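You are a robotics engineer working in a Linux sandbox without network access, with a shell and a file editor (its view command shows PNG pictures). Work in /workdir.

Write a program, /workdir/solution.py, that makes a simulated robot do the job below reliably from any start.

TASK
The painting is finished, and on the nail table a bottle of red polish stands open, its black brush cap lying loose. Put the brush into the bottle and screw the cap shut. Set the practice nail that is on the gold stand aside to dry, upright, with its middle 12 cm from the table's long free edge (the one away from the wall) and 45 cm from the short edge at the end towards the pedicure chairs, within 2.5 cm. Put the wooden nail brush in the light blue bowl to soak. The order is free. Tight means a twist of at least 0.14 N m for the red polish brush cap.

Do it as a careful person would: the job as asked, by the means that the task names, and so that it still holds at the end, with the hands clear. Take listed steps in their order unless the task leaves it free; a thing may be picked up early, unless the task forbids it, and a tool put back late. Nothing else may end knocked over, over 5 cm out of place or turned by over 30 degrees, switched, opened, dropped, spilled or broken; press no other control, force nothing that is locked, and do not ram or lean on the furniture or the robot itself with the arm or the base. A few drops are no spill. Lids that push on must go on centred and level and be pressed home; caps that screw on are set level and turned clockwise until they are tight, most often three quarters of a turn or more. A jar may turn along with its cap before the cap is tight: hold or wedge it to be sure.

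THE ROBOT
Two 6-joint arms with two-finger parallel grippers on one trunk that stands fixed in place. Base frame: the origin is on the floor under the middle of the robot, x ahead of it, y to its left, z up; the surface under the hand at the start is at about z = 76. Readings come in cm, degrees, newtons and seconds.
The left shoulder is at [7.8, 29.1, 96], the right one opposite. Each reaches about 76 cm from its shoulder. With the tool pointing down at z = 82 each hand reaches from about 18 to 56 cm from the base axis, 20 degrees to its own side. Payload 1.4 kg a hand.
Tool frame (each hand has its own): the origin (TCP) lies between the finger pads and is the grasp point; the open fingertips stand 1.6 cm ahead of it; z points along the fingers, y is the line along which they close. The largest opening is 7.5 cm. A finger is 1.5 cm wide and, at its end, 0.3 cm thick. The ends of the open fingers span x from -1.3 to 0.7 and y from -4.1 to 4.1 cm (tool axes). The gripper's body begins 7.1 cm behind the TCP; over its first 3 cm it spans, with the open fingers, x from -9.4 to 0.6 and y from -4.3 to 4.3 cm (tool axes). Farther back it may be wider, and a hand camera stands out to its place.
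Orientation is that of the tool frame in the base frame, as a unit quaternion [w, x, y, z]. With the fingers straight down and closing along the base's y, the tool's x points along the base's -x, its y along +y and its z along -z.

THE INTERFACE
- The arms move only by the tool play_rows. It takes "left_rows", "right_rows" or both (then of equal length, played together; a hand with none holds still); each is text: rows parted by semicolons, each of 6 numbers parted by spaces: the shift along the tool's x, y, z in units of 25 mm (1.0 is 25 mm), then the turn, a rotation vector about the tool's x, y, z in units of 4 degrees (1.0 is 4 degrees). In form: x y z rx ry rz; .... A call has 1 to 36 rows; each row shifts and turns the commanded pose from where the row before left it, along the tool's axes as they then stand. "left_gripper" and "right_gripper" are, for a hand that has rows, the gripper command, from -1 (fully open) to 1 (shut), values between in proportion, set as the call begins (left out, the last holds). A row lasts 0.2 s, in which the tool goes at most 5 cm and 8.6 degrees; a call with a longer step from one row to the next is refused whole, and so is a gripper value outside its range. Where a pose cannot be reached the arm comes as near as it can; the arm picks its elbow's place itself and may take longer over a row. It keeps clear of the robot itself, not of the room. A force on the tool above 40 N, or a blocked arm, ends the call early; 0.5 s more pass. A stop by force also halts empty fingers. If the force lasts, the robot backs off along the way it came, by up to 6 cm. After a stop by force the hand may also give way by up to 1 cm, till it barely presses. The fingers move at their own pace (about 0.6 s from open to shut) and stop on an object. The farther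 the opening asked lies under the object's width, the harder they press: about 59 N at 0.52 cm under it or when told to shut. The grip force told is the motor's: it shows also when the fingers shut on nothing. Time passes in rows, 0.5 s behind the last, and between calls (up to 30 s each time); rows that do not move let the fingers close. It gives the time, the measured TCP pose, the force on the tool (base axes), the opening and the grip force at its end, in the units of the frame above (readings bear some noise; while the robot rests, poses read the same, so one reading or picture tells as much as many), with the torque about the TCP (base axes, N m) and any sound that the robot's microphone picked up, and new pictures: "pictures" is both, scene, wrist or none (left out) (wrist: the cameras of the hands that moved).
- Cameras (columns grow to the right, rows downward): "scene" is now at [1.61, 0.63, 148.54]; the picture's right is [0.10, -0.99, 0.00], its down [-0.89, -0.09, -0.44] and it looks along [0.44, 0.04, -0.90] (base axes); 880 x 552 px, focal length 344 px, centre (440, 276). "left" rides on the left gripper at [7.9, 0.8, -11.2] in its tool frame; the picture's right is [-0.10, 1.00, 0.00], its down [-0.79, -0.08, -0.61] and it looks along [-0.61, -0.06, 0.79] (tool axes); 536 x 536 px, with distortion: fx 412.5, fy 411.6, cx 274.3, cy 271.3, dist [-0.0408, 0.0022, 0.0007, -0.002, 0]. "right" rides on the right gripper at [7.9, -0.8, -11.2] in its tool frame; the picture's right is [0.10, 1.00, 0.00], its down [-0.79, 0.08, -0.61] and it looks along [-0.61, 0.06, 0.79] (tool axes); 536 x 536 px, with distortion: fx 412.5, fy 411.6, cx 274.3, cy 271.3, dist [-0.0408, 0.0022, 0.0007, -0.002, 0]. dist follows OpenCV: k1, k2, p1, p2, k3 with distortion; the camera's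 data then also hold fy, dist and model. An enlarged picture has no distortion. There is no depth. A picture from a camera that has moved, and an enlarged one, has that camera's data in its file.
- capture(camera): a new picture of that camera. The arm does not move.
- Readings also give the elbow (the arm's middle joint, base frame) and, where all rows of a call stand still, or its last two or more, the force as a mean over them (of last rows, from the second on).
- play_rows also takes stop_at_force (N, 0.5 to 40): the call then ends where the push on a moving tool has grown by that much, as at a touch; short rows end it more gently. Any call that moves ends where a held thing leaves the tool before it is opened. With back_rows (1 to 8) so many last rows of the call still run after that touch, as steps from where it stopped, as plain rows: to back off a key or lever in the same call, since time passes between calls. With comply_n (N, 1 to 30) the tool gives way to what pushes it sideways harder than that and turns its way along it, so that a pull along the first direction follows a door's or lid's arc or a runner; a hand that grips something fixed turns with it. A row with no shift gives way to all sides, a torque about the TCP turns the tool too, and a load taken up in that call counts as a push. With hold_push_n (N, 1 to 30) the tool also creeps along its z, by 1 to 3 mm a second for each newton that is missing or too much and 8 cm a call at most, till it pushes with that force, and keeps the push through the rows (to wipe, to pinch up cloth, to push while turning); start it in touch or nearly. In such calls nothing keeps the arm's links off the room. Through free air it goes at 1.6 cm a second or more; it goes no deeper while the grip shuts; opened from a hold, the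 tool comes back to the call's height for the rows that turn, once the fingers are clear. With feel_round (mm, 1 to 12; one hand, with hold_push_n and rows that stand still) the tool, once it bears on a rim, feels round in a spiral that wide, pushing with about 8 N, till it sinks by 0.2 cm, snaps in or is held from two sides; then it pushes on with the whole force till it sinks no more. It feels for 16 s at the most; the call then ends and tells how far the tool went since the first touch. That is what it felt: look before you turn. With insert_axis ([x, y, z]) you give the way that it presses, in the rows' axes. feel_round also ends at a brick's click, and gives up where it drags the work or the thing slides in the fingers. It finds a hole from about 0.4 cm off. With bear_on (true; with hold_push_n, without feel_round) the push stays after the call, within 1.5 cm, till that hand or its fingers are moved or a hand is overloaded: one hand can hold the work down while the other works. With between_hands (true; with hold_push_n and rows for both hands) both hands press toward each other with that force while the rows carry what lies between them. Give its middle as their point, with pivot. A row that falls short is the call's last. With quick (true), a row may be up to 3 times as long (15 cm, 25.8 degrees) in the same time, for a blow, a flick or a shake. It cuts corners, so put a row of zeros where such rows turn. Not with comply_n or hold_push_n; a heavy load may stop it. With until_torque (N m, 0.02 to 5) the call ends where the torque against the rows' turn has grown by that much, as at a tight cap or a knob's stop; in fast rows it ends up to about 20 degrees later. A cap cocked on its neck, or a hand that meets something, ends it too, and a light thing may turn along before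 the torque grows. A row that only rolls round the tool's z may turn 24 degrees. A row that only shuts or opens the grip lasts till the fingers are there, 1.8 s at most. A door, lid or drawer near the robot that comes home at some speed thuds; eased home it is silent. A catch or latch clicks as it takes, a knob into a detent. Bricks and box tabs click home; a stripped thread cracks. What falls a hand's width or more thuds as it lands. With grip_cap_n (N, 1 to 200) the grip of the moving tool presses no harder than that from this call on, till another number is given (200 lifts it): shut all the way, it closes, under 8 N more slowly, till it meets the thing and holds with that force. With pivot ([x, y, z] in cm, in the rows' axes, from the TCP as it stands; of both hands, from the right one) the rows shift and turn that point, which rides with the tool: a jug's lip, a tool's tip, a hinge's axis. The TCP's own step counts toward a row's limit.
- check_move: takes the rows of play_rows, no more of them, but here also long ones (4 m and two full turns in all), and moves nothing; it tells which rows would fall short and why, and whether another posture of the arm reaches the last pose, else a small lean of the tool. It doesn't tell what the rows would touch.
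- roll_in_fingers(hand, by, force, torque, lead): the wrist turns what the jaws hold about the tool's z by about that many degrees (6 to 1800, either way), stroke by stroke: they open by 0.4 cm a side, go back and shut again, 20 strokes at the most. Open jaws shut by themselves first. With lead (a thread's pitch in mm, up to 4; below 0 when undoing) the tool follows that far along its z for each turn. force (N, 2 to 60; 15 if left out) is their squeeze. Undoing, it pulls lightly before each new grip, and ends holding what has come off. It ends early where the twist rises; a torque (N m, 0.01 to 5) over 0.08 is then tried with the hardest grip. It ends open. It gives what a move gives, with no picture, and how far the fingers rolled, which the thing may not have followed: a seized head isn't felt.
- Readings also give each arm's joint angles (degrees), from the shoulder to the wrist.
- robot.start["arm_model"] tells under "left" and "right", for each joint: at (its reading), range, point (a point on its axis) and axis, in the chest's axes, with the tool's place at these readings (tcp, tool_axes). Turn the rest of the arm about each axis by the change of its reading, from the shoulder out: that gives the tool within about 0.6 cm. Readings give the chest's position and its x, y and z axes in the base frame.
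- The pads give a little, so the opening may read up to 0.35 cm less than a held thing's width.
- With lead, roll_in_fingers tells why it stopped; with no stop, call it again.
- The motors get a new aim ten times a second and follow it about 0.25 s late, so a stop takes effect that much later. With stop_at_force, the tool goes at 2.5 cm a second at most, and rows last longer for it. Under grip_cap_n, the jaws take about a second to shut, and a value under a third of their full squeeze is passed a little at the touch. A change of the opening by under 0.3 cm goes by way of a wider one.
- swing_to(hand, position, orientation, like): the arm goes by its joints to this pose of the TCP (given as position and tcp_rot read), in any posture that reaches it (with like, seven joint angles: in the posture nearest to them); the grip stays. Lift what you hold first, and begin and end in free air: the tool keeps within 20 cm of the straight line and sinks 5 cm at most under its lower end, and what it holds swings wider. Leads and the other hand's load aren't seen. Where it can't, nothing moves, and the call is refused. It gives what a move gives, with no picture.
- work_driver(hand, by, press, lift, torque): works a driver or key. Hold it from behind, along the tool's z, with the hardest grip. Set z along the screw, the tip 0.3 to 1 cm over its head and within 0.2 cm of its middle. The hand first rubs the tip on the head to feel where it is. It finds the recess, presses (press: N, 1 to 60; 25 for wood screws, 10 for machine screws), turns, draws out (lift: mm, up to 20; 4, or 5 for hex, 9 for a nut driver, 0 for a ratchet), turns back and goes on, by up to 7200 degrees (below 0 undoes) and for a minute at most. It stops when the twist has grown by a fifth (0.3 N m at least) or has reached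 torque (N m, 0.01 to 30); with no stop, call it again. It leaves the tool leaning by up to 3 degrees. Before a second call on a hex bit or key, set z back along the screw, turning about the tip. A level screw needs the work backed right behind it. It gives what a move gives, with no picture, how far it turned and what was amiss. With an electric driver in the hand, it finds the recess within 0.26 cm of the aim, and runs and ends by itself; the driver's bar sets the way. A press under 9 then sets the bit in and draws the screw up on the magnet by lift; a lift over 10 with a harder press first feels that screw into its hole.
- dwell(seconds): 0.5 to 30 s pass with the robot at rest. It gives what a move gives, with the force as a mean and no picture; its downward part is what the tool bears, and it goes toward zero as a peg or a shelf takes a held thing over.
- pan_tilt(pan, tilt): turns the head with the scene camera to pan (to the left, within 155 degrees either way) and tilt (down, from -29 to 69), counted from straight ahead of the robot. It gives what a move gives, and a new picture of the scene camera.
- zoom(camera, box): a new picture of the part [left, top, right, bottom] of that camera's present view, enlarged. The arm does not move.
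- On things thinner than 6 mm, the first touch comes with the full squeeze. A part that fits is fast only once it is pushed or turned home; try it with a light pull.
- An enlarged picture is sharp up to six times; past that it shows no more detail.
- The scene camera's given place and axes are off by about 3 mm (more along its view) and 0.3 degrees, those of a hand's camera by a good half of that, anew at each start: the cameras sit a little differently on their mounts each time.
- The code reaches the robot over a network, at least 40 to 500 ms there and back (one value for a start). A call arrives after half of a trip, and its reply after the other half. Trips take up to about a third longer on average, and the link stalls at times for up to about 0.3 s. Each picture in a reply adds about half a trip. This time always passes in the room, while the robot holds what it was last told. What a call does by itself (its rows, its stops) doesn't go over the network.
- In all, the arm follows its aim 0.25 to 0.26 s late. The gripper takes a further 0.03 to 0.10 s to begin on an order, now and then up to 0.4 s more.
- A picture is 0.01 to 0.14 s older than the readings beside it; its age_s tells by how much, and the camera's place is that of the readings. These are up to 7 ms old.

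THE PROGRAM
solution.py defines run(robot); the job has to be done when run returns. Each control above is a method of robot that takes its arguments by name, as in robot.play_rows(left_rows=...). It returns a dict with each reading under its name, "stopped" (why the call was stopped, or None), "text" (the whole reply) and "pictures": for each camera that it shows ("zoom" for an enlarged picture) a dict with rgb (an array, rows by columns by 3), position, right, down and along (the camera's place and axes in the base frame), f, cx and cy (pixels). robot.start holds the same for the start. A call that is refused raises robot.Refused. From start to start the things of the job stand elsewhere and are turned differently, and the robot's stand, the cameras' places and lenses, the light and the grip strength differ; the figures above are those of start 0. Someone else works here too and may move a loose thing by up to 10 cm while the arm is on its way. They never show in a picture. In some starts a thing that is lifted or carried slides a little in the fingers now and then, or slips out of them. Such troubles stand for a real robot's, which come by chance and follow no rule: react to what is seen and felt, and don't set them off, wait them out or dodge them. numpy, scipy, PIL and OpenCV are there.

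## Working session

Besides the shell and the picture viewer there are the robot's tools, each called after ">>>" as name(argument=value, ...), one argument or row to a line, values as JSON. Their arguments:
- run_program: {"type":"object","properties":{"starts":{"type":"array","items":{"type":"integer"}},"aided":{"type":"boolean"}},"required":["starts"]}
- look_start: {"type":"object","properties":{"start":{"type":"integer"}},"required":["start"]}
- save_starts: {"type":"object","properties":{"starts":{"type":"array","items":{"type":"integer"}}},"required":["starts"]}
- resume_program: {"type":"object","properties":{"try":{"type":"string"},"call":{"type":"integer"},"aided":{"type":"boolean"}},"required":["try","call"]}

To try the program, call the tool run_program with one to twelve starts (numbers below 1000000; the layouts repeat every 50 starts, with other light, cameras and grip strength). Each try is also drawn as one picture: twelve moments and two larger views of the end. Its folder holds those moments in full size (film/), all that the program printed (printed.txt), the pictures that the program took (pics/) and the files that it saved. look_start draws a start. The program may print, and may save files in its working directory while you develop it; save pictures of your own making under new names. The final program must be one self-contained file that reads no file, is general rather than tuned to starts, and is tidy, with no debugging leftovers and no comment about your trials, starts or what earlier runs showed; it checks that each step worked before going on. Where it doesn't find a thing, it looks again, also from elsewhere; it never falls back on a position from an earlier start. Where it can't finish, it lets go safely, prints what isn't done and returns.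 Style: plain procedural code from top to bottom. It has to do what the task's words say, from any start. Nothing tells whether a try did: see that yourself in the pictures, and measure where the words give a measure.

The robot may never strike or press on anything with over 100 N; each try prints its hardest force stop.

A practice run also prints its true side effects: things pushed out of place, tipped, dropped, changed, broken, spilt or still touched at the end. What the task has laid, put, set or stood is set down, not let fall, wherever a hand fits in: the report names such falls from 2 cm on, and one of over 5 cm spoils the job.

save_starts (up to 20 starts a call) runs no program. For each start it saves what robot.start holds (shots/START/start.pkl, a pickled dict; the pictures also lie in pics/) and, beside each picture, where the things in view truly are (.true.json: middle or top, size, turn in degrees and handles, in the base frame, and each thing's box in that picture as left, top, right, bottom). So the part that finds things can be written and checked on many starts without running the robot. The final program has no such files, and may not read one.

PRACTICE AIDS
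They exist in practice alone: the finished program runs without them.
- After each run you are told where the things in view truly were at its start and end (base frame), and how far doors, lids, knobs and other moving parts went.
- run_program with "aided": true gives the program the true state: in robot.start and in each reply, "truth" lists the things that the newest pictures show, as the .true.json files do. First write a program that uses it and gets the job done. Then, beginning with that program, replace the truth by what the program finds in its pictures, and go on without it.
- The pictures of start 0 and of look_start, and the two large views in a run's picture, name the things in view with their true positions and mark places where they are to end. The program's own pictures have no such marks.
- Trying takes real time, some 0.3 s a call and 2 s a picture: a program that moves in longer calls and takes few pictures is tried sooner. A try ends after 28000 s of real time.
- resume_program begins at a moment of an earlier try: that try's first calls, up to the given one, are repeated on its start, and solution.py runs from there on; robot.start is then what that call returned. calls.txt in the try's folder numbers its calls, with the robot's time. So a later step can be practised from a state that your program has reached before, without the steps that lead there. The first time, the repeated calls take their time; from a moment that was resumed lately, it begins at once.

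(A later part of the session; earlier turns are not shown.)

```bash
cd /workdir; cat src/a_head.py src/b_hand.py
```

```text
"""Screw the red polish shut, put the nail brush to soak and set the practice nail aside to dry.

The work goes in stages. Before each one the things are found anew in the pictures, which also shows
whether the last stage worked. The arms' readings are only roughly true, so each hand is steered by
comparing the spots of polish that its camera sees on the table with those that the scene camera sees.
"""
import itertools

import cv2
import numpy as np
from scipy import ndimage
from scipy.optimize import least_squares
from scipy.spatial.transform import Rotation

# Lengths are in cm and angles in degrees, in the base frame unless said otherwise.
TABLE_Z, TOP_THICKNESS = 76.0, 2.5
UP = np.array([0.0, 0.0, 1.0])
SIDE = {"left": 1, "right": -1}
OTHER = {"left": "right", "right": "left"}

JOINT_LOW = np.array([-148.0, -88, 2, -88, 2, -118])
JOINT_HIGH = np.array([173.0, 118, 175, 88, 178, 118])
JOINT_STICK = np.array([0.13, 0.55, 0.45, 0.28, 0.28, 0.25])  # how far friction holds a joint back
UPPER_ARM, FOREARM, FOREARM_BEND, WRIST, HAND, CRANK = 26.4, 25.22, 13.76, 7.4, 16.64, 4.41


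# ---------------------------------------------------------------- geometry

def unit(v):
    return v / np.linalg.norm(v, axis=-1, keepdims=True)


def turn(vector):
    """Rotation matrix of a rotation vector."""
    return Rotation.from_rotvec(np.radians(vector)).as_matrix()


def turn_between(first, second):
    """Rotation vector, in the first pose's axes, that leads to the second pose."""
    return np.degrees(Rotation.from_matrix(first[:3, :3].T @ second[:3, :3]).as_rotvec())


def heading(angle):
    a = np.radians(angle)
    return np.stack([np.cos(a), np.sin(a), np.zeros_like(a)], -1)


def bearing(v):
    return np.degrees(np.arctan2(v[..., 1], v[..., 0]))


def wrap(angle):
    return (angle + 180) % 360 - 180


def pose_at(position, axes):
    """Poses are 4 by 4 matrices; most of what follows takes whole stacks of them."""
    pose = np.zeros(np.broadcast_shapes(np.shape(position)[:-1], np.shape(axes)[:-2]) + (4, 4))
    pose[..., :3, :3], pose[..., :3, 3], pose[..., 3, 3] = axes, position, 1
    return pose


def origin(pose):
    return pose[..., :3, 3]


def shifted(pose, shift):
    return pose_at(origin(pose) + shift, pose[..., :3, :3])


def raised(pose, height):
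    return shifted(pose, np.multiply.outer(height, UP))


def spun(pose, angles):
    """The pose turned about the vertical through its origin."""
    return pose_at(origin(pose), turn(np.multiply.outer(angles, UP)) @ pose[..., :3, :3])


def nudged(pose, error):
    """The pose shifted by an error's first three numbers and turned by its last three."""
    return pose_at(origin(pose) + error[..., :3], turn(error[..., 3:]) @ pose[..., :3, :3])


def placed(points, pose):
    return points @ np.swapaxes(pose[..., :3, :3], -1, -2) + origin(pose)[..., None, :]


def distance(first, second):
    """Distance along the table."""
    return np.linalg.norm(first[..., :2] - second[..., :2], axis=-1)


# ---------------------------------------------------------------- the arms' build

def tool_axes(yaw, lean, roll=0.0):
    """Fingers down with the camera behind, then leant to point towards yaw and rolled sideways."""
    yaw, lean, roll = np.broadcast_arrays(yaw, lean, roll)
    angles = np.stack([yaw, roll, 180 - lean], -1).astype(float)
    return Rotation.from_euler("ZXY", angles, degrees=True).as_matrix()


def shoulder(hand):
    return np.array([6.0, 30.0 * SIDE[hand], 96.0])


def forward(hand, joints):
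    """The tool's pose, and a point and the axis of each joint, as the motors read them."""
    side, q = SIDE[hand], np.radians(joints).T[..., None]
    out, across = heading(-side * joints[..., 0]), heading(90 - side * joints[..., 0])
    pitches = [q[1], q[1] + q[2] - np.radians(FOREARM_BEND), q[1:4].sum(0), q[1:4].sum(0) + np.pi / 2]
    upper, fore, link, back = [np.sin(a) * out + np.cos(a) * UP for a in pitches]
    links = np.stack([0 * out, 2 * out, UPPER_ARM * upper, FOREARM * fore, WRIST * link, 0 * out], -2)
    points = shoulder(hand) + np.cumsum(links, -2)
    z = np.sin(q[4]) * link - side * np.cos(q[4]) * across
    x = np.cos(q[5]) * back - side * np.sin(q[5]) * np.cross(z, back)
    hinges = np.stack([0 * out - side * UP, across, across, across, -side * back, -side * z], -2)
    return pose_at(points[..., 5, :] + HAND * z + CRANK * x, np.stack([x, np.cross(z, x), z], -1)), points, hinges


def inverse(hand, pose):
    """Joint angles for a pose of the tool, and how many degrees the tightest joint has to spare."""
    side, x, z = SIDE[hand], pose[..., :3, 0], pose[..., :3, 2]
    wrist = origin(pose) - HAND * z - CRANK * x - shoulder(hand)
    azimuth = bearing(wrist)
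    out = heading(azimuth)
    pitch = np.arctan2((z * out).sum(-1), z[..., 2]) % (2 * np.pi)
    sway = np.arcsin(np.clip((z * heading(azimuth + 90)).sum(-1), -1, 1))
    ahead = np.hypot(wrist[..., 0], wrist[..., 1]) - 2 - WRIST * np.sin(pitch)
    above = wrist[..., 2] - WRIST * np.cos(pitch)
    a, b = UPPER_ARM, FOREARM
    slack = a + b - np.hypot(ahead, above)
    span = a + b - np.maximum(slack, 0.2)
    lift = np.arctan2(ahead, above) - np.arccos(np.clip((a * a + span ** 2 - b * b) / (2 * a * span), -1, 1))
    elbow = np.arccos(np.clip((span ** 2 - a * a - b * b) / (2 * a * b), -1, 1)) + np.radians(FOREARM_BEND)
    back = np.cos(pitch)[..., None] * out - np.sin(pitch)[..., None] * UP
    spin = np.arctan2((np.cross(back, x) * z).sum(-1), (back * x).sum(-1))
    joints = np.degrees(np.stack([-side * np.radians(azimuth), lift, elbow, pitch - lift - elbow,
                                  np.pi / 2 + side * sway, -side * spin], -1))
    return joints, np.minimum(np.minimum(joints - JOINT_LOW, JOINT_HIGH - joints).min(-1), 5 * slack - 3)


# ---------------------------------------------------------------- pictures

def camera_axes(picture):
    return np.stack([picture["right"], picture["down"], picture["along"]], 1)


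def project(picture, points):
    local = (np.asarray(points, float) - picture["position"]) @ camera_axes(picture)
    depth = np.maximum(local[..., 2], 1e-3)
    x, y = np.clip(local[..., 0] / depth, -9, 9), np.clip(local[..., 1] / depth, -9, 9)
    if "dist" in picture:
        k1, k2, p1, p2 = picture["dist"][:4]
        r = np.minimum(x * x + y * y, 2)
        gain = 1 + k1 * r + k2 * r * r
        x, y = (x * gain + 2 * p1 * x * y + p2 * (r + 2 * x * x),
                y * gain + 2 * p2 * x * y + p1 * (r + 2 * y * y))
    return np.stack([picture["cx"] + picture["f"] * x, picture["cy"] + picture.get("fy", picture["f"]) * y], -1)


def sight_lines(picture, pixels):
    lens = np.array([[picture["f"], 0, picture["cx"]], [0, picture.get("fy", picture["f"]), picture["cy"]], [0, 0, 1]])
    flat = cv2.undistortPoints(np.asarray(pixels, float).reshape(-1, 1, 2), lens,
                               np.asarray(picture.get("dist", np.zeros(5)), float)).reshape(-1, 2)
    return unit(np.c_[flat, np.ones(len(flat))] @ camera_axes(picture).T)


def on_table(picture, pixels, height=0.0):
    """Where the pixels' sight lines meet the level at this height over the table."""
    lines = sight_lines(picture, pixels)
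    reach = (picture["position"][2] - TABLE_Z - height) / np.maximum(-lines[:, 2], 0.05)
    return picture["position"] + lines * reach[:, None]


def in_frame(picture, pixels, border=1):
    rows, columns = picture["rgb"].shape[:2]
    return ((pixels > border) & (pixels < np.array([columns, rows]) - 1 - border)).all(-1)


def grid_points(corner, shape, scale):
    rows, columns = np.indices(shape) / scale
    return np.stack([corner[0] + rows, corner[1] + columns, np.full(shape, TABLE_Z)], -1)


def top_view(picture, corner, shape, scale):
    """The picture laid onto the table's level (rows along x, columns along y), and where it covers it."""
    pixels = project(picture, grid_points(corner, shape, scale)).astype(np.float32)
    seen = in_frame(picture, pixels)
    return cv2.remap(picture["rgb"], pixels, None, cv2.INTER_LINEAR) * seen[..., None], seen


def find_spots(picture, farthest):
    """Spots of polish on the table: x, y, size and two colour ratios of each."""
    rows, columns = picture["rgb"].shape[:2]
    lines = sight_lines(picture, [[u, v] for u in np.linspace(0, columns, 5) for v in np.linspace(0, rows, 5)])
    reach = np.minimum((picture["position"][2] - TABLE_Z) / np.maximum(-lines[:, 2], 0.3), farthest)
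    cover = (picture["position"] + lines * reach[:, None])[:, :2]
    corner, scale, half = cover.min(0), 10, 11
    view, _ = top_view(picture, corner, tuple((np.ptp(cover, axis=0) * scale).astype(int) + 1), scale)
    ground = cv2.medianBlur(view, 27).astype(np.float32) + 2
    ratio = (cv2.GaussianBlur(view.astype(np.float32), (0, 0), 0.8) + 2) / ground
    count, labels, stats, middles = cv2.connectedComponentsWithStats((ratio[..., 1] < 0.88).astype(np.uint8))
    offsets = np.mgrid[-half:half + 1, -half:half + 1] / scale
    radii = np.hypot(*offsets)
    spots = []
    for label in range(1, count):
        radius = np.sqrt(stats[label, 4] / np.pi) / scale
        column, row = np.round(middles[label]).astype(int)
        window = np.s_[max(row - half, 0):row + half + 1, max(column - half, 0):column + half + 1]
        own = labels[window] == label
        if not 0.13 < radius < 0.7 or own.shape != radii.shape or own.sum() < 5 or ground[row, column, 1] < 50:
            continue
        dark = 1 - ratio[window][..., 1]
        rim = ratio[window][(radii > radius + 0.2) & (radii < radius + 0.45)]
        weight = np.maximum(dark - 0.3 * dark[own].max(), 1e-6) * own
        weight /= weight.sum()
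        colour = 1 - (ratio[window] * weight[..., None]).sum((0, 1))
        narrow, wide = np.linalg.eigvalsh(np.cov(offsets[:, own], aweights=weight[own]))
        if dark[own].max() > 0.18 and wide < 3 * narrow and colour[1] - colour[0] > 0.06 \
                and np.percentile(abs(rim - 1), 95) < 0.12:
            place = corner + np.array([row, column]) / scale + (offsets * weight).sum((1, 2))
            size = np.sqrt(max(dark[radii < radius + 0.2].sum(), 1)) / scale
            spots.append([*place, size, colour[0] / colour[1], colour[2] / colour[1]])
    return np.array(spots).reshape(-1, 5)


def enlarge(world, camera, picture, point, times):
    """An enlarged picture round a point; the picture tells how that camera stands now."""
    size = np.array(picture["rgb"].shape[1::-1], float)
    half = size / times / 2
    middle = np.clip(project(picture, point), half, size - half)
    box = [int(round(v)) for v in np.r_[middle - half, middle + half]]
    return world["robot"].zoom(camera=camera, box=box)["pictures"]["zoom"]


# ---------------------------------------------------------------- where the hands truly are

def read_joints(world, hand):
    return np.delete(np.array(world["reply"][hand + "_joint angles"], float), 2)


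def read_pose(world, hand):
    w, x, y, z = world["reply"][hand + "_tcp_rot"]
    return pose_at(world["reply"][hand + "_position"], Rotation.from_quat([x, y, z, w]).as_matrix())


def opening(world, hand):
    return world["reply"][hand + "_grip_width"]


def error_basis(hand, joints):
    """Shift and turn of the tool for a typical amount of each fault that an arm may have.

    The first six faults stand for whatever holds only near the present posture."""
    pose, points, hinges = forward(hand, joints)
    tcp, z = origin(pose)[..., None, :], pose[..., :3, 2]
    point, hinge = np.moveaxis(points, -2, 0), np.moveaxis(hinges, -2, 0)
    base = np.broadcast_to(np.eye(3), pose[..., :3, :3].shape)

    def about(axes, pivots):
        return np.concatenate([np.radians(np.cross(axes, tcp - pivots)), axes], -1)

    def mount(axes, pivot, shift, twist):
        slides = np.concatenate([axes, 0 * axes], -1)
        return np.concatenate([shift * slides, twist * about(axes, pivot[..., None, :])], -2)

    weights = [(1, 15, (point[1] + point[2]) / 2), (2, 10, (point[2] + point[3]) / 2), (2, 5, point[3]),
               (3, 4.5, point[4]), (4, 7, point[4] + 7 * z)]
    torque = sum(newtons / 100 * (np.arange(6) <= link) * (np.cross(UP, at[..., None, :] - points) * hinges).sum(-1)
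                 for link, newtons, at in weights)
    by_joint = about(hinges, points)
    return np.swapaxes(np.concatenate([
        mount(base, origin(pose), 0.1, 0.15),
        by_joint * 0.7,
        (by_joint * (torque * [0, 0.1, 0.1, 0.5, 0.5, 0])[..., None])[..., 1:5, :],
        (by_joint * 0.15 * np.tanh(torque / 0.05)[..., None])[..., 3:5, :],
        mount(np.stack([hinge[4], np.cross(z, hinge[4]), z], -2), point[4] + HAND * z, 0.4, 3.0),
        mount(np.stack([hinge[4], hinge[3], np.cross(hinge[4], hinge[3])], -2), point[4], 0.8, 2.0),
        mount(np.swapaxes(pose[..., :3, :3], -1, -2), origin(pose), 0.2, 0.3),
        mount(base, np.array([45, 0, TABLE_Z]), 0.5, 0.3)], -2), -1, -2)


def pose_error(world, hand, joints):
    return error_basis(hand, joints) @ world[hand]["faults"]


def true_pose(world, hand):
    return nudged(read_pose(world, hand), pose_error(world, hand, read_joints(world, hand)))


def joints_for(world, hand, pose):
    """The joint readings at which the tool truly has this pose, and what the joints have to spare."""
    joints, spare = inverse(hand, pose)
    for _ in range(2):
        joints, spare = inverse(hand, nudged(pose, -pose_error(world, hand, joints)))
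    return joints, spare


def displaced(picture, read, error):
    """A hand camera's picture, taken at this read pose, with its place corrected by the tool's error."""
    camera = nudged(read, error) @ np.linalg.inv(read) @ pose_at(picture["position"], camera_axes(picture))
    return {**picture, **dict(zip(("right", "down", "along", "position"), camera[:3].T))}


def match_spots(spots, slopes, spread, known):
    """The likeliest pairing of spots in a picture with the known ones, and its log-likelihood."""
    unlike = (np.log(spots[:, None, 2] / known[None, :, 2]) / 0.2) ** 2 \
        + (((spots[:, None, 3:] - known[None, :, 3:]) / 0.15) ** 2).sum(-1)

    def rate(shift, doubt):
        blur = slopes @ doubt @ slopes.transpose(0, 2, 1) + np.eye(2) * 0.12 ** 2
        gap = known[None, :, :2] - (spots[:, :2] + slopes @ shift)[:, None]
        far = np.einsum("nmi,nij,nmj->nm", gap, np.linalg.inv(blur), gap)
        return 4.4 - 0.5 * (far + unlike + np.log(np.linalg.det(blur))[:, None]), blur, gap

    first = rate(np.zeros(6), spread)[0]
    best = (0.0, [], np.zeros(6))
    for seed in np.argsort(-first.ravel())[:20]:
        shift, doubt, pairs, total = np.zeros(6), spread, [], 0.0
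        while True:
            gain, blur, gap = rate(shift, doubt)
            for i, j in pairs:
                gain[i], gain[:, j] = -1, -1
            i, j = np.unravel_index(gain.argmax() if pairs else seed, gain.shape)
            if gain[i, j] < (0 if pairs else -12):
                break
            blend = doubt @ slopes[i].T @ np.linalg.inv(blur[i])
            shift, doubt = shift + blend @ gap[i, j], doubt - blend @ slopes[i] @ doubt
            pairs, total = pairs + [(i, j)], total + gain[i, j]
        if total > best[0]:
            best = (total, pairs, shift)
    return best


def hand_look(world, hand):
    """Take a picture with a hand's camera and learn the arm's faults from the spots in it."""
    arm = world[hand]
    picture = world["robot"].capture(camera=hand)["pictures"][hand]
    read = read_pose(world, hand)
    basis = error_basis(hand, read_joints(world, hand))
    error, spread = basis @ arm["faults"], basis @ arm["doubt"] @ basis.T
    guess = displaced(picture, read, error)
    spots = find_spots(guess, 55)
    if len(spots) < 2 or len(world["spots"]) < 2:
        return guess
    pixels = project(guess, np.c_[spots[:, :2], np.full(len(spots), TABLE_Z)])

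    def places(shift):
        return on_table(displaced(picture, read, error + shift), pixels)[:, :2]

    slopes = np.stack([(places(0.1 * step) - spots[:, :2]) / 0.1 for step in np.eye(6)], -1)
    likelihood, pairs, shift = match_spots(spots, slopes, 2 * spread, world["spots"])
    if likelihood < 8:
        return guess
    seen, known = np.array(pairs).T
    stiffness = np.linalg.inv(spread)
    root = np.linalg.cholesky(stiffness).T
    fit = least_squares(lambda s: np.r_[(places(s)[seen] - world["spots"][known, :2]).ravel() / 0.04, root @ s],
                        shift, loss="soft_l1", f_scale=2)
    blend = arm["doubt"] @ basis.T @ stiffness
    left = np.linalg.inv(fit.jac[:-6].T @ fit.jac[:-6] + stiffness)
    arm["faults"] = arm["faults"] + blend @ fit.x
    arm["doubt"] = arm["doubt"] - blend @ (spread - left) @ blend.T
    note("look", hand, len(spots), len(pairs), likelihood, fit.x, error + fit.x)  # DEBUG
    return displaced(picture, read, error + fit.x)


# ---------------------------------------------------------------- moving

def take_reply(world, hand, reply):
    """Keep a reply's readings; what was learnt for the last posture fades as the arm leaves it."""
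    arm, before = world[hand], read_joints(world, hand)
    world["reply"] = reply
    kept = np.ones(len(arm["faults"]))
    kept[:6] = 0.95 * np.exp(-abs(read_joints(world, hand) - before).max() / 40)
    arm["faults"] = kept * arm["faults"]
    arm["doubt"] = arm["doubt"] * np.outer(kept, kept) + np.diag(1 - kept ** 2)


def play(world, hand, aims, **options):
    """Send the motors through these joint angles."""
    arm = world[hand]
    aims = np.vstack([arm["aim"], aims])
    poses = forward(hand, aims)[0]
    rows = []
    for start, end in zip(poses, poses[1:]):
        shift, twist = origin(end) - origin(start), turn_between(start, end)
        parts = int(max(np.linalg.norm(shift) / 4.8, np.linalg.norm(twist) / 8.3)) + 1
        for part in range(parts):
            row = np.r_[shift @ start[:3, :3] @ turn(twist * part / parts) / 2.5, twist / 4] / parts
            rows.append(" ".join("%.5f" % value for value in row))
    for first in range(0, len(rows), 36):
        reply = world["robot"].play_rows(**{hand + "_rows": ";".join(rows[first:first + 36])}, **options)
        take_reply(world, hand, reply)
        if reply["stopped"] or "out of reach" in reply["text"]:
            note("STOP", hand, reply["stopped"], [l for l in reply["text"].split("\n") if "reach" in l], read_joints(world, hand))  # DEBUG
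            arm.update(aim=read_joints(world, hand), drag=np.zeros(6), stopped=True)
            reason = (reply["stopped"] or "out of reach").split(";")[0]
            raise RuntimeError("the %s arm stopped short (%s)" % (hand, reason))
    arm["aim"] = aims[-1]


def restate_aim(world, hand):
    """A stop leaves the motors' aim unsure; in free air, give it anew as a whole pose."""
    pose = forward(hand, world[hand]["aim"])[0]
    world[hand]["stopped"] = False
    rotation = np.roll(Rotation.from_matrix(pose[:3, :3]).as_quat(), 1)
    reply = world["robot"].swing_to(hand=hand, position=origin(pose).tolist(), orientation=rotation.tolist())
    take_reply(world, hand, reply)


def drive(world, hand, path, touching=False):
    """Lead the joints along a path of readings, aiming ahead by what friction and weight hold them back.

    Both are learnt from where the joints come to rest, unless the tool may be touching something."""
    arm, joints = world[hand], read_joints(world, hand)
    aims = []
    for goal in np.clip(path, JOINT_LOW + 1, JOINT_HIGH - 1):
        arm["drag"] = np.clip(arm["drag"] + (goal - joints) / 0.1, -1, 1)
        aims.append(np.clip(goal + arm["sag"] + arm["stick"] * arm["drag"], JOINT_LOW + 0.3, JOINT_HIGH - 0.3))
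        joints = goal
    play(world, hand, aims)
    short = joints - read_joints(world, hand)
    note("   drive", hand, arm["drag"], short, arm["sag"], arm["stick"], level=3)  # DEBUG
    trace(world, hand, touching, path)  # DEBUG
    if not touching:
        short = np.clip(short, -0.7, 0.7)
        arm["sag"] = np.clip(arm["sag"] + 0.6 * short, -3, 3)
        arm["stick"] = np.clip(arm["stick"] + 0.3 * short * arm["drag"], 0.2 * JOINT_STICK, 2 * JOINT_STICK)


def line(start, end, step):
    """Poses along the straight way between two poses, step cm or twice as many degrees apart."""
    shift, twist = origin(end) - origin(start), turn_between(start, end)
    count = int(max(np.linalg.norm(shift), np.linalg.norm(twist) / 2) / step) + 1
    shares = np.arange(1, count + 1)[:, None] / count
    return pose_at(origin(start) + shares * shift, start[:3, :3] @ turn(shares * twist))


def move(world, hand, pose, step=1.5, touching=False):
    """Go straight to a pose; gives by how much the tool ends off it."""
    drive(world, hand, joints_for(world, hand, line(true_pose(world, hand), pose, step))[0], touching)
    note("  move", hand, origin(pose), origin(true_pose(world, hand)) - origin(pose), level=2)  # DEBUG
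    return origin(true_pose(world, hand)) - origin(pose)


def settle(world, hand, pose, within=0.15):
    """Go to a pose in free air, and correct the tool until it truly stands there."""
    for _ in range(4):
        miss = np.linalg.norm(move(world, hand, pose))
        if miss < within:
            return
    if miss > 1:
        raise RuntimeError("the %s hand does not get to its place" % hand)


def set_fingers(world, hand, width, force=200):
    command = float(np.clip(1 - 2 * width / 7.5, -1, 1))
    play(world, hand, [world[hand]["aim"]] * 4, grip_cap_n=force, **{hand + "_gripper": command})
    return opening(world, hand)
```

```bash
cd /workdir; cat src/c_see.py src/d_map.py
```

```text
# ---------------------------------------------------------------- shapes and colours of the things

def rings(*profile):
    """Points of a solid of revolution about z, from (radius, height) pairs."""
    return np.vstack([radius * heading(np.arange(0.0, 360, 10)) + height * UP for radius, height in profile])


def rounded_block(length, width, *profile):
    """Points of a block with rounded corners, from (inset, height) pairs."""
    corner = rings(*[(1.25 - inset, height) for inset, height in profile])[::3]
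    return np.vstack([corner + [a * (length / 2 - 1.25), b * (width / 2 - 1.25), 0] for a in (-1, 1) for b in (-1, 1)])


NECK_TOP, CAP_SEAT, STEM_LENGTH, CAP_SLANT = 4.9, 4.35, 3.2, 5.0
POLISH = rings((1.44, 2.4))
POLISH_BODY = rings((1.6, 0.15), (1.6, 2.05), (1.44, 2.25))
CAP_BODY = rings((1.08, 0), (1.08, 1.15), (0.85, 3.45), (0.7, 3.6))
CAP_STEM = rings((0.12, 0), (0.12, -1.8))
CAP_BRISTLES = rings((0.15, -1.8), (0.25, -2.75), (0.2, -STEM_LENGTH))
BOTTLE_BODY = rings((1.72, 0), (1.72, 3.2))
BOWL_WALL = rings((3.5, 0), (6.4, 2.0), (7.1, 5.6), (6.2, 5.6))
# A thing's convex parts: colour, points, and the shares of the outline and of the inside that usually show it.
# Its origin is under its middle; the cap's is in its opening.
PARTS = {
    "pink bottle": [("pink", POLISH, 0.4, 0.4)],
    "coral bottle": [("coral", POLISH, 0.4, 0.4)],
    "capped bottle": [("black", CAP_BODY + 4.2 * UP, 0.7, 0.4), ("red", POLISH, 0.2, 0.25)],
    "bottle": [("red", POLISH, 0.55, 0.4), ("dark", rings((0.76, 4.85)), 0.7, 0.1)],
    "cap": [("black", CAP_BODY, 0.7, 0.4), ("reddish", CAP_BRISTLES, 0.7, 0.3)],
    "stand": [("gold", rings((1.88, 0), (1.9, 0.45), (1.75, 0.6)), 0.6, 0.4)],
    "brush": [("wood", rounded_block(9.5, 3.6, (0.2, 1.4), (0, 1.8), (0, 2.9), (0.45, 3.4)), 0.6, 0.4)],
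    "bowl": [("blue", rings((6.95, 5.5)), 0.7, 0.4)],
}
SHUT_BOTTLES = {"capped bottle", "pink bottle", "coral bottle"}
BOTTLES = SHUT_BOTTLES | {"bottle"}
# Convex solids that hold each thing whole, for keeping clear of it.
SOLIDS = {
    "bottle": [BOTTLE_BODY, rings((0.8, 3.2), (0.8, NECK_TOP))],
    "cap": [CAP_BODY, CAP_STEM, CAP_BRISTLES],
    "stand": [rings((1.9, 0), (1.9, 0.6)), rings((1.2, 0.6), (1.2, 2.7))],
    "brush": [rounded_block(9.5, 3.6, (0, 0), (0, 3.4))],
    "bowl": [BOWL_WALL],
    **dict.fromkeys(SHUT_BOTTLES, [BOTTLE_BODY, rings((1.1, 3.2), (1.1, 7.8))]),
}


def resting_pose(name, x, y, yaw=0.0):
    """The pose of a thing at rest on the table; the cap lies with its brush towards yaw."""
    if name == "cap":
        return spun(pose_at([x, y, TABLE_Z + 1.19], turn([0, -90 - CAP_SLANT, 0])), yaw)
    return pose_at([x, y, TABLE_Z], turn(yaw * UP))


def log_colours(picture):
    """Red and blue against green, and brightness, as logarithms."""
    level = np.log(cv2.GaussianBlur(picture["rgb"].astype(np.float32), (0, 0), 0.8) + 8)
    return np.stack([level[..., 0] - level[..., 1], level[..., 2] - level[..., 1], level.max(2)], -1)


def common_tint(colours, start=None):
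    """The colour that most of the brighter ones among these share, or the like one nearest to start."""
    colours = colours[colours[:, 2] >= np.percentile(colours[:, 2], 95) - 0.5]
    if start is None:
        counts, reds, blues = np.histogram2d(colours[:, 0], colours[:, 1], 50, [[-0.4, 0.6], [-0.7, 0.3]])
        i, j = np.unravel_index(ndimage.uniform_filter(counts, 3).argmax(), counts.shape)
        start = [reds[i] + 0.01, blues[j] + 0.01]
    tint = np.r_[start[:2], np.median(colours[:, 2])]
    for _ in range(2):
        near = np.linalg.norm(colours[:, :2] - tint[:2], axis=1) < 0.04
        if near.sum() > 30:
            tint = np.median(colours[near], 0)
    return tint


def tinted(world, camera, picture):
    """The picture with its colours told against the table top's, which takes out light and colour cast."""
    colours = log_colours(picture)
    if camera not in world["tints"]:
        rows, columns = np.indices(colours.shape[:2])[:, ::6, ::6].reshape(2, -1)
        ground = on_table(picture, np.c_[columns, rows])
        near = np.hypot(*ground[:, :2].T) < 80 if world["table"] is None else table_margin(world, ground) > 0
        world["tints"][camera] = common_tint(colours[rows[near], columns[near]])
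    colours -= common_tint(colours[::4, ::4].reshape(-1, 3), world["tints"][camera])
    clipped = (picture["rgb"][..., 0] > 248) & (picture["rgb"][..., 2] < 240)
    colours[clipped, 0] = np.maximum(colours[clipped, 0], 0)
    return {**picture, "colours": colours}


def paint(picture, colour):
    """How surely each pixel has this colour: above zero inside, below zero outside."""
    if colour not in picture:
        red, blue, light = np.moveaxis(picture["colours"], 2, 0)
        tests = {
            "table": lambda: [0.045 - abs(red), 0.05 - abs(blue + 0.01), (light + 0.65) / 3],
            "towel": lambda: [red - 0.01, 0.14 - red, -0.04 - blue, (light + 0.65) / 3],
            "red": lambda: [red - 0.33, 2 * (blue - 0.04 * red), 2 * (0.46 * red - blue)],
            "reddish": lambda: [red - 0.3],
            "pink": lambda: [red - 0.25, 2 * (blue - 0.48 * red)],
            "coral": lambda: [red - 0.36, 2 * (0.02 * red - blue), 2 * (blue + 0.4 * red)],
            "gold": lambda: [-0.24 - blue, -2 * red - blue, 4 * (red - 0.06)],
            "wood": lambda: [2 * (red - 0.09), -0.6 * red - blue, blue + 1.9 * red, 0.36 - red],
            "blue": lambda: [2 * (-0.08 - red), red + 0.32, blue - 0.02, 0.3 - blue, (light + 0.7) / 3],
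            "dark": lambda: [0.55 - np.exp(light), 0.5 - red],
            "black": lambda: [0.42 - np.exp(light), 0.3 - abs(red), blue + 0.2],
        }
        picture[colour] = np.min(tests[colour](), 0).astype(np.float32)
    return picture[colour]


def sample(image, pixels):
    return cv2.remap(image, pixels.astype(np.float32), None, cv2.INTER_LINEAR, borderMode=cv2.BORDER_REPLICATE)


def outline_edges(picture, colour, points, reach):
    """Probe round a convex part's outline for the edge of its colour, within reach cm.

    Gives the probes as blends of the points, their outward directions in cm per pixel,
    the pixels of the edge, and at which probes it was found."""
    pixels = project(picture, points)
    hull = cv2.convexHull(pixels.astype(np.float32), returnPoints=False)[:, 0]
    sides = pixels[np.roll(hull, -1)] - pixels[hull]
    arc = np.r_[0, np.cumsum(np.linalg.norm(sides, axis=1))]
    index, share = np.divmod(np.interp((np.arange(64) + 0.5) / 64 * arc[-1], arc, np.arange(len(arc))), 1)
    index = index.astype(int) % len(hull)
    blends = np.zeros((64, len(points)))
    blends[np.arange(64), hull[index]] = 1 - share
    blends[np.arange(64), np.roll(hull, -1)[index]] += share
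    outward = unit(sides[index][:, ::-1] * [1, -1] + 1e-9)
    scale = picture["f"] / max((points.mean(0) - picture["position"]) @ picture["along"], 1.0)
    steps = np.linspace(-1, 1, 41) * max(reach * scale, 2.5)
    probes = blends @ pixels
    values = sample(paint(picture, colour), probes[:, None] + steps[:, None] * outward[:, None])
    crossing = (values[:, :-1] > 0) & (values[:, 1:] <= 0)
    at = steps[:-1] + (steps[1] - steps[0]) * values[:, :-1] / np.maximum(values[:, :-1] - values[:, 1:], 1e-6)
    at = np.where(crossing, at, 1e4)
    nearest = at[np.arange(64), abs(at).argmin(1)]
    return blends, outward / scale, probes + nearest[:, None] * outward, crossing.any(1) & in_frame(picture, probes)


def fit_outline(pictures, parts, pose_of, start, leeway, reaches=(1.0, 0.6, 0.3, 0.2, 0.15)):
    """Adjust the numbers of a pose until the parts' outlines lie on the pictures' colour edges.

    Gives the numbers, and for each picture and part the share of its outline that was found."""
    start = np.array(start, float)
    numbers = start.copy()
    for reach in reaches:
        probes = [(picture, points, outline_edges(picture, colour, placed(points, pose_of(numbers)), reach))
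                  for picture in pictures for colour, points, *_ in parts]

        def misses(trial):
            pose = pose_of(trial)
            return [((project(picture, blends[found] @ placed(points, pose)) - edge[found]) * outward[found]).sum(1)
                    for picture, points, (blends, outward, edge, found) in probes]

        miss = np.concatenate(misses(numbers))
        slopes = np.stack([(np.concatenate(misses(numbers + 0.02 * step)) - miss) / 0.02
                           for step in np.eye(len(numbers))], 1)
        prior = np.diag((0.15 / np.array(leeway, float)) ** 2)
        change = np.zeros(len(numbers))
        for _ in range(5):
            weighted = slopes.T / (1 + ((miss + slopes @ change) / (0.25 * reach)) ** 2)
            change = np.linalg.solve(weighted @ slopes + prior, prior @ (start - numbers) - weighted @ miss)
        numbers = numbers + change
    shares = [(abs(miss) < 0.8 * reaches[-1]).sum() / 64 for miss in misses(numbers)]
    return numbers, np.reshape(shares, (len(pictures), len(parts)))


def silhouette(picture, solids, grow=0.0):
    mask = np.zeros(picture["rgb"].shape[:2], np.uint8)
    for points in solids:
        depths = (points - picture["position"]) @ picture["along"]
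        if depths.min() > 1:
            hull = cv2.convexHull(np.round(project(picture, points)).astype(np.int32))
            cv2.fillConvexPoly(mask, hull, 1)
            cv2.polylines(mask, [hull], True, 1, 1 + int(2 * grow * picture["f"] / depths.mean()))
    return mask > 0


def fit_resting(picture, name, place):
    """Fit a thing that rests near a place (x, y, yaw); gives the place and each part's fit, about 1 at best."""
    parts = PARTS[name]
    size = 2.0 if name == "bowl" else 1.3 if name == "brush" else 1.0
    place, shares = fit_outline([picture], parts, lambda numbers: resting_pose(name, *numbers), place, [3, 3, 40],
                                size * np.array([1.5, 1.0, 0.6, 0.3, 0.2, 0.15]))
    fits = []
    for share, (colour, points, usual_share, usual_fill) in zip(shares[0], parts):
        inside = silhouette(picture, [placed(points, resting_pose(name, *place))])
        fill = (paint(picture, colour)[inside] > 0).sum() / max(inside.sum(), 1)
        fits.append(share / usual_share * min(1.0, fill / usual_fill))
        note("    part", name, colour, place, share, fill, level=3)  # DEBUG
    return place, fits


def blobs(picture, colour, height, least, most):
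    """Patches of a colour whose areas lie between these bounds, each as points at this height."""
    _, labels, stats, _ = cv2.connectedComponentsWithStats((paint(picture, colour) > 0).astype(np.uint8))
    found = []
    for label in 1 + np.flatnonzero(stats[1:, 4] > 12):
        left, top, width, rows, area = stats[label]
        pixels = np.argwhere(labels[top:top + rows, left:left + width] == label)[::1 + area // 400, ::-1]
        points = on_table(picture, pixels + [left, top], height)
        if least < area * ((points.mean(0) - picture["position"]) @ picture["along"] / picture["f"]) ** 2 < most:
            found.append(points)
    return found


def first_guesses(picture, name):
    if name == "cap":
        stems = [stem.mean(0) for stem in blobs(picture, "reddish", 1.3, 0.25, 14)]
        bodies = [body.mean(0) for body in blobs(picture, "black", 1.1, 3, 22)]
        return [[*(body + 1.75 * unit(stem - body))[:2], bearing(stem - body)]
                for body in bodies for stem in stems if 2 < np.linalg.norm(stem - body) < 7]
    height, least, most = {"stand": (0.4, 1.5, 16), "brush": (2.6, 10, 55), "bowl": (5.5, 25, 260),
                           "capped bottle": (6.1, 3, 14)}.get(name, (1.8, 2.5, 16))
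    guesses = []
    for points in blobs(picture, PARTS[name][0][0], height, least, most):
        along = np.linalg.eigh(np.cov(points[:, :2].T))[1][:, 1]
        guesses.append([*points.mean(0)[:2], bearing(along) if name == "brush" else 0.0])
    return guesses


def find_thing(world, pictures, name):
    """The place (x, y, yaw) where a thing fits best in these pictures, or None, and how well its parts fit there."""
    finds = []
    for picture in pictures:
        decoys = np.reshape([place for other, place in world["things"].items() if other in SHUT_BOTTLES], (-1, 3))
        if name == "cap":  # a shut bottle's cap looks like one that lies farther along the line of sight
            decoys = decoys + (decoys - picture["position"]) * 3.4 / (picture["position"][2] - TABLE_Z - CAP_SEAT)
        fitted = [fit_resting(picture, name, guess) for guess in first_guesses(picture, name)
                  if table_margin(world, np.array(guess)) > -1 and np.hypot(*guess[:2]) < 90]
        finds += [(place, fits) for place, fits in fitted if (distance(decoys, place) > 2.6).all()]
    return max(finds, key=lambda found: min(found[1]) + np.mean(found[1]), default=(None, [0.0]))


# ---------------------------------------------------------------- the table

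def table_margin(world, points):
    """How far inside the table's edges points lie."""
    table = world["table"]
    local = (points[..., :2] - table["corner"]) @ table["axes"]
    return np.minimum(local, table["size"] - local).min(-1)


def fit_table(pictures):
    """The table top as a corner, two axes and a size.

    The corner joins the free long edge and the short edge towards the pedicure chairs, which is the
    left one for someone who faces the wall. The axes run from it to the wall and along the free edge."""
    corner, shape, scale = np.array([-50.0, -160.0]), (600, 960), 3
    top = np.zeros(shape, bool)
    for picture in pictures:
        pixels = project(picture, grid_points(corner, shape, scale))
        top |= in_frame(picture, pixels) & (sample(paint(picture, "table"), pixels) > 0)
    labels, count = ndimage.label(ndimage.binary_opening(top, iterations=2))
    if not count:
        return None
    top = labels == 1 + np.bincount(labels.ravel())[1:].argmax()
    points = corner + np.argwhere(top & ~ndimage.binary_erosion(top)) / scale
    box = cv2.boxPoints(cv2.minAreaRect(points.astype(np.float32)))
    inward = unit(min(box[1] - box[0], box[2] - box[1], key=np.linalg.norm))
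    inward = inward * np.sign(inward @ box.mean(0))
    for band in (4.0, 1.5, 1.0):
        depth = points @ inward
        edge = points[depth < np.percentile(depth, 1) + band]
        across = np.linalg.eigh(np.cov(edge.T))[1][:, 0]
        inward = across * np.sign(across @ inward)
    axes = np.array([inward, [inward[1], -inward[0]]]).T
    local = points @ axes
    eye = pictures[0]["position"]
    front = np.median(edge @ inward)
    front += (front - eye[:2] @ inward) * TOP_THICKNESS / (eye[2] - TABLE_Z)  # the edge's face shows below it
    start = np.array([front, np.sort(local[:, 1])[15]])
    return {"corner": axes @ start, "axes": axes, "size": local.max(0) - start}


# ---------------------------------------------------------------- what is in the way

CELL, MAP_CORNER, MAP_SHAPE, MAP_LEVELS = 0.5, np.array([-40.0, -115.0]), (270, 460), 36
PLATE, PLATE_HEIGHT = np.array([[-8, -41], [-8, 41], [16, 41], [16, -41]]), 13.5  # the arms stand on it
# A finger's cross-sections in the tool frame: z, its least x, and its thickness.
FINGER = np.array([(-7.1, -9.6, 2.8), (-5.7, -9.6, 2.6), (-4, -5.2, 2.3),
                   (-2, -3.5, 1.5), (0, -2, 0.75), (1.6, -0.7, 0.3)])


def cell_of(points):
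    return np.clip(np.round((points[..., :2] - MAP_CORNER) / CELL), 0, np.array(MAP_SHAPE) - 1).astype(np.int32)


def solids_of(name, place):
    return [placed(points, resting_pose(name, *place)) for points in SOLIDS[name]]


def clutter_heights(world, views):
    """How high anything but the known things may stand on each cell, judged by what it hides of the table."""
    ground = grid_points(MAP_CORNER, MAP_SHAPE, 1 / CELL)
    masks = []
    for view in views:
        hidden = (paint(view, "table") < 0) & (paint(view, "towel") < 0)
        for name, place in world["things"].items():
            hidden &= ~silhouette(view, solids_of(name, place), 0.7)
        masks.append(ndimage.binary_opening(ndimage.binary_closing(hidden), iterations=2).astype(np.float32))
    heights, blocked = np.zeros(MAP_SHAPE), table_margin(world, ground) > 1.5
    for level in range(28):
        for view, mask in zip(views, masks):
            blocked &= sample(mask, project(view, ground + level * CELL * UP)) > 0.5
        heights += CELL * blocked
    labels, count = ndimage.label(heights > 0)
    index = np.arange(count + 1)
    areas = ndimage.sum(heights > 0, labels, index) * CELL ** 2
    eye = views[0]["position"]
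    steepness = (eye[2] - TABLE_Z) / np.maximum(np.linalg.norm(ground[..., :2] - eye[:2], axis=2), 1)
    tallest = np.clip(ndimage.maximum(heights, labels, index)[labels] - 2.5 * steepness, 2.8, 11)
    return np.clip(heights + 1, 2.8, tallest) * (areas[labels] > 3)


def footprint(points):
    mask = np.zeros(MAP_SHAPE, np.uint8)
    return cv2.fillConvexPoly(mask, cv2.convexHull(np.ascontiguousarray(cell_of(points)[:, ::-1])), 1) > 0


def free_space(world, *leave_out):
    """For each level and cell, how far it is to the nearest thing but those named."""
    things = {name: place for name, place in world["things"].items() if name not in leave_out}
    heights = np.maximum(world["clutter"], PLATE_HEIGHT * footprint(PLATE))
    for name in things.keys() - {"bowl"}:
        for points in solids_of(name, things[name]):
            heights = np.maximum(heights, (points[:, 2].max() - TABLE_Z) * footprint(points))
    levels = CELL * np.arange(MAP_LEVELS)[:, None, None]
    free = heights <= levels
    if "bowl" in things:
        radii = distance(grid_points(MAP_CORNER, MAP_SHAPE, 1 / CELL), things["bowl"])
        free &= (radii > np.interp(levels, [0, 2, 5.5, 6], [4.5, 6.4, 7.0, 0])) | ((radii < 5.6) & (levels > 1))
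    aside = np.array([cv2.distanceTransform(level.astype(np.uint8), cv2.DIST_L2, 5) for level in free])
    aside = CELL * aside.clip(0, 40)
    space = aside.copy()
    for above in range(1, 8):
        space[above:] = np.minimum(space[above:], np.hypot(aside[:-above], above * CELL))
    return space - CELL / 2


def clearance(space, points):
    """The least distance of each set of points from the things on the table."""
    cells = cell_of(points)
    levels = np.clip(np.round((points[..., 2] - TABLE_Z) / CELL), 0, MAP_LEVELS - 1).astype(int)
    return space[levels, cells[..., 0], cells[..., 1]].min(-1)


def box_points(x, y, z, step=1.5):
    spans = [np.linspace(a, b, int(np.ceil(abs(b - a) / step)) + 1) for a, b in (x, y, z)]
    points = np.stack(np.meshgrid(*spans), -1).reshape(-1, 3)
    return points[((points == points.min(0)) | (points == points.max(0))).any(1)]


def skin_points(name):
    """Points all over a thing, in its own frame."""
    skins = []
    for points in SOLIDS[name]:
        widest = points[np.hypot(*points[:, :2].T).argmax(), 2]
        outline = points[points[:, 2] == widest][::2] * [1, 1, 0]
        outline = np.vstack([outline * [share, 1, 1] for share in ((1, 0.6, 0.2) if name == "brush" else (1,))])
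        skins += [outline + height * UP for height in np.linspace(points[:, 2].min(), points[:, 2].max(), 3)]
    return np.vstack(skins)


def hand_points(hand, width):
    """Points on the fingers, the gripper's body, its camera and the wrist, in the tool frame."""
    camera = 0.85 * SIDE[hand]
    parts = [box_points((-9.6, 0.6), (-4.5, 4.5), (-10.1, -7.1), 2.3),
             box_points((7.3, 10.1), (camera - 1.4, camera + 1.4), (-13.7, -10.9)),
             box_points((1, 6), (camera, camera), (-12.4, -12.4)),
             rings((3.3, -13), (5, -16), (5, -20))[::3] - [CRANK, 0, 0]]
    for z in (-8.8, -7.1, -5.7, -4, -2.6, -1.3, 0, 0.8, 1.6):
        least, thick = np.interp(z, FINGER[:, 0], FINGER[:, 1]), np.interp(z, FINGER[:, 0], FINGER[:, 2])
        parts += [box_points((least, 0.7), (side * width / 2, side * (width / 2 + thick)), (z, z)) for side in (1, -1)]
    return np.vstack(parts)


def hand_cloud(hand, poses, points):
    """Where points of the tool frame lie at these poses, along with the motor that juts out from the wrist."""
    _, pivots, hinges = forward(hand, inverse(hand, poses)[0])
    across, outward = hinges[:, 3], SIDE[hand] * hinges[:, 4]
    motor = pose_at(pivots[:, 4], np.stack([across, np.cross(outward, across), outward], -1))
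    return np.concatenate([placed(points, poses), placed(rings((3.8, 4), (3.8, 7), (3.8, 9.8))[::3], motor)], 1)
```

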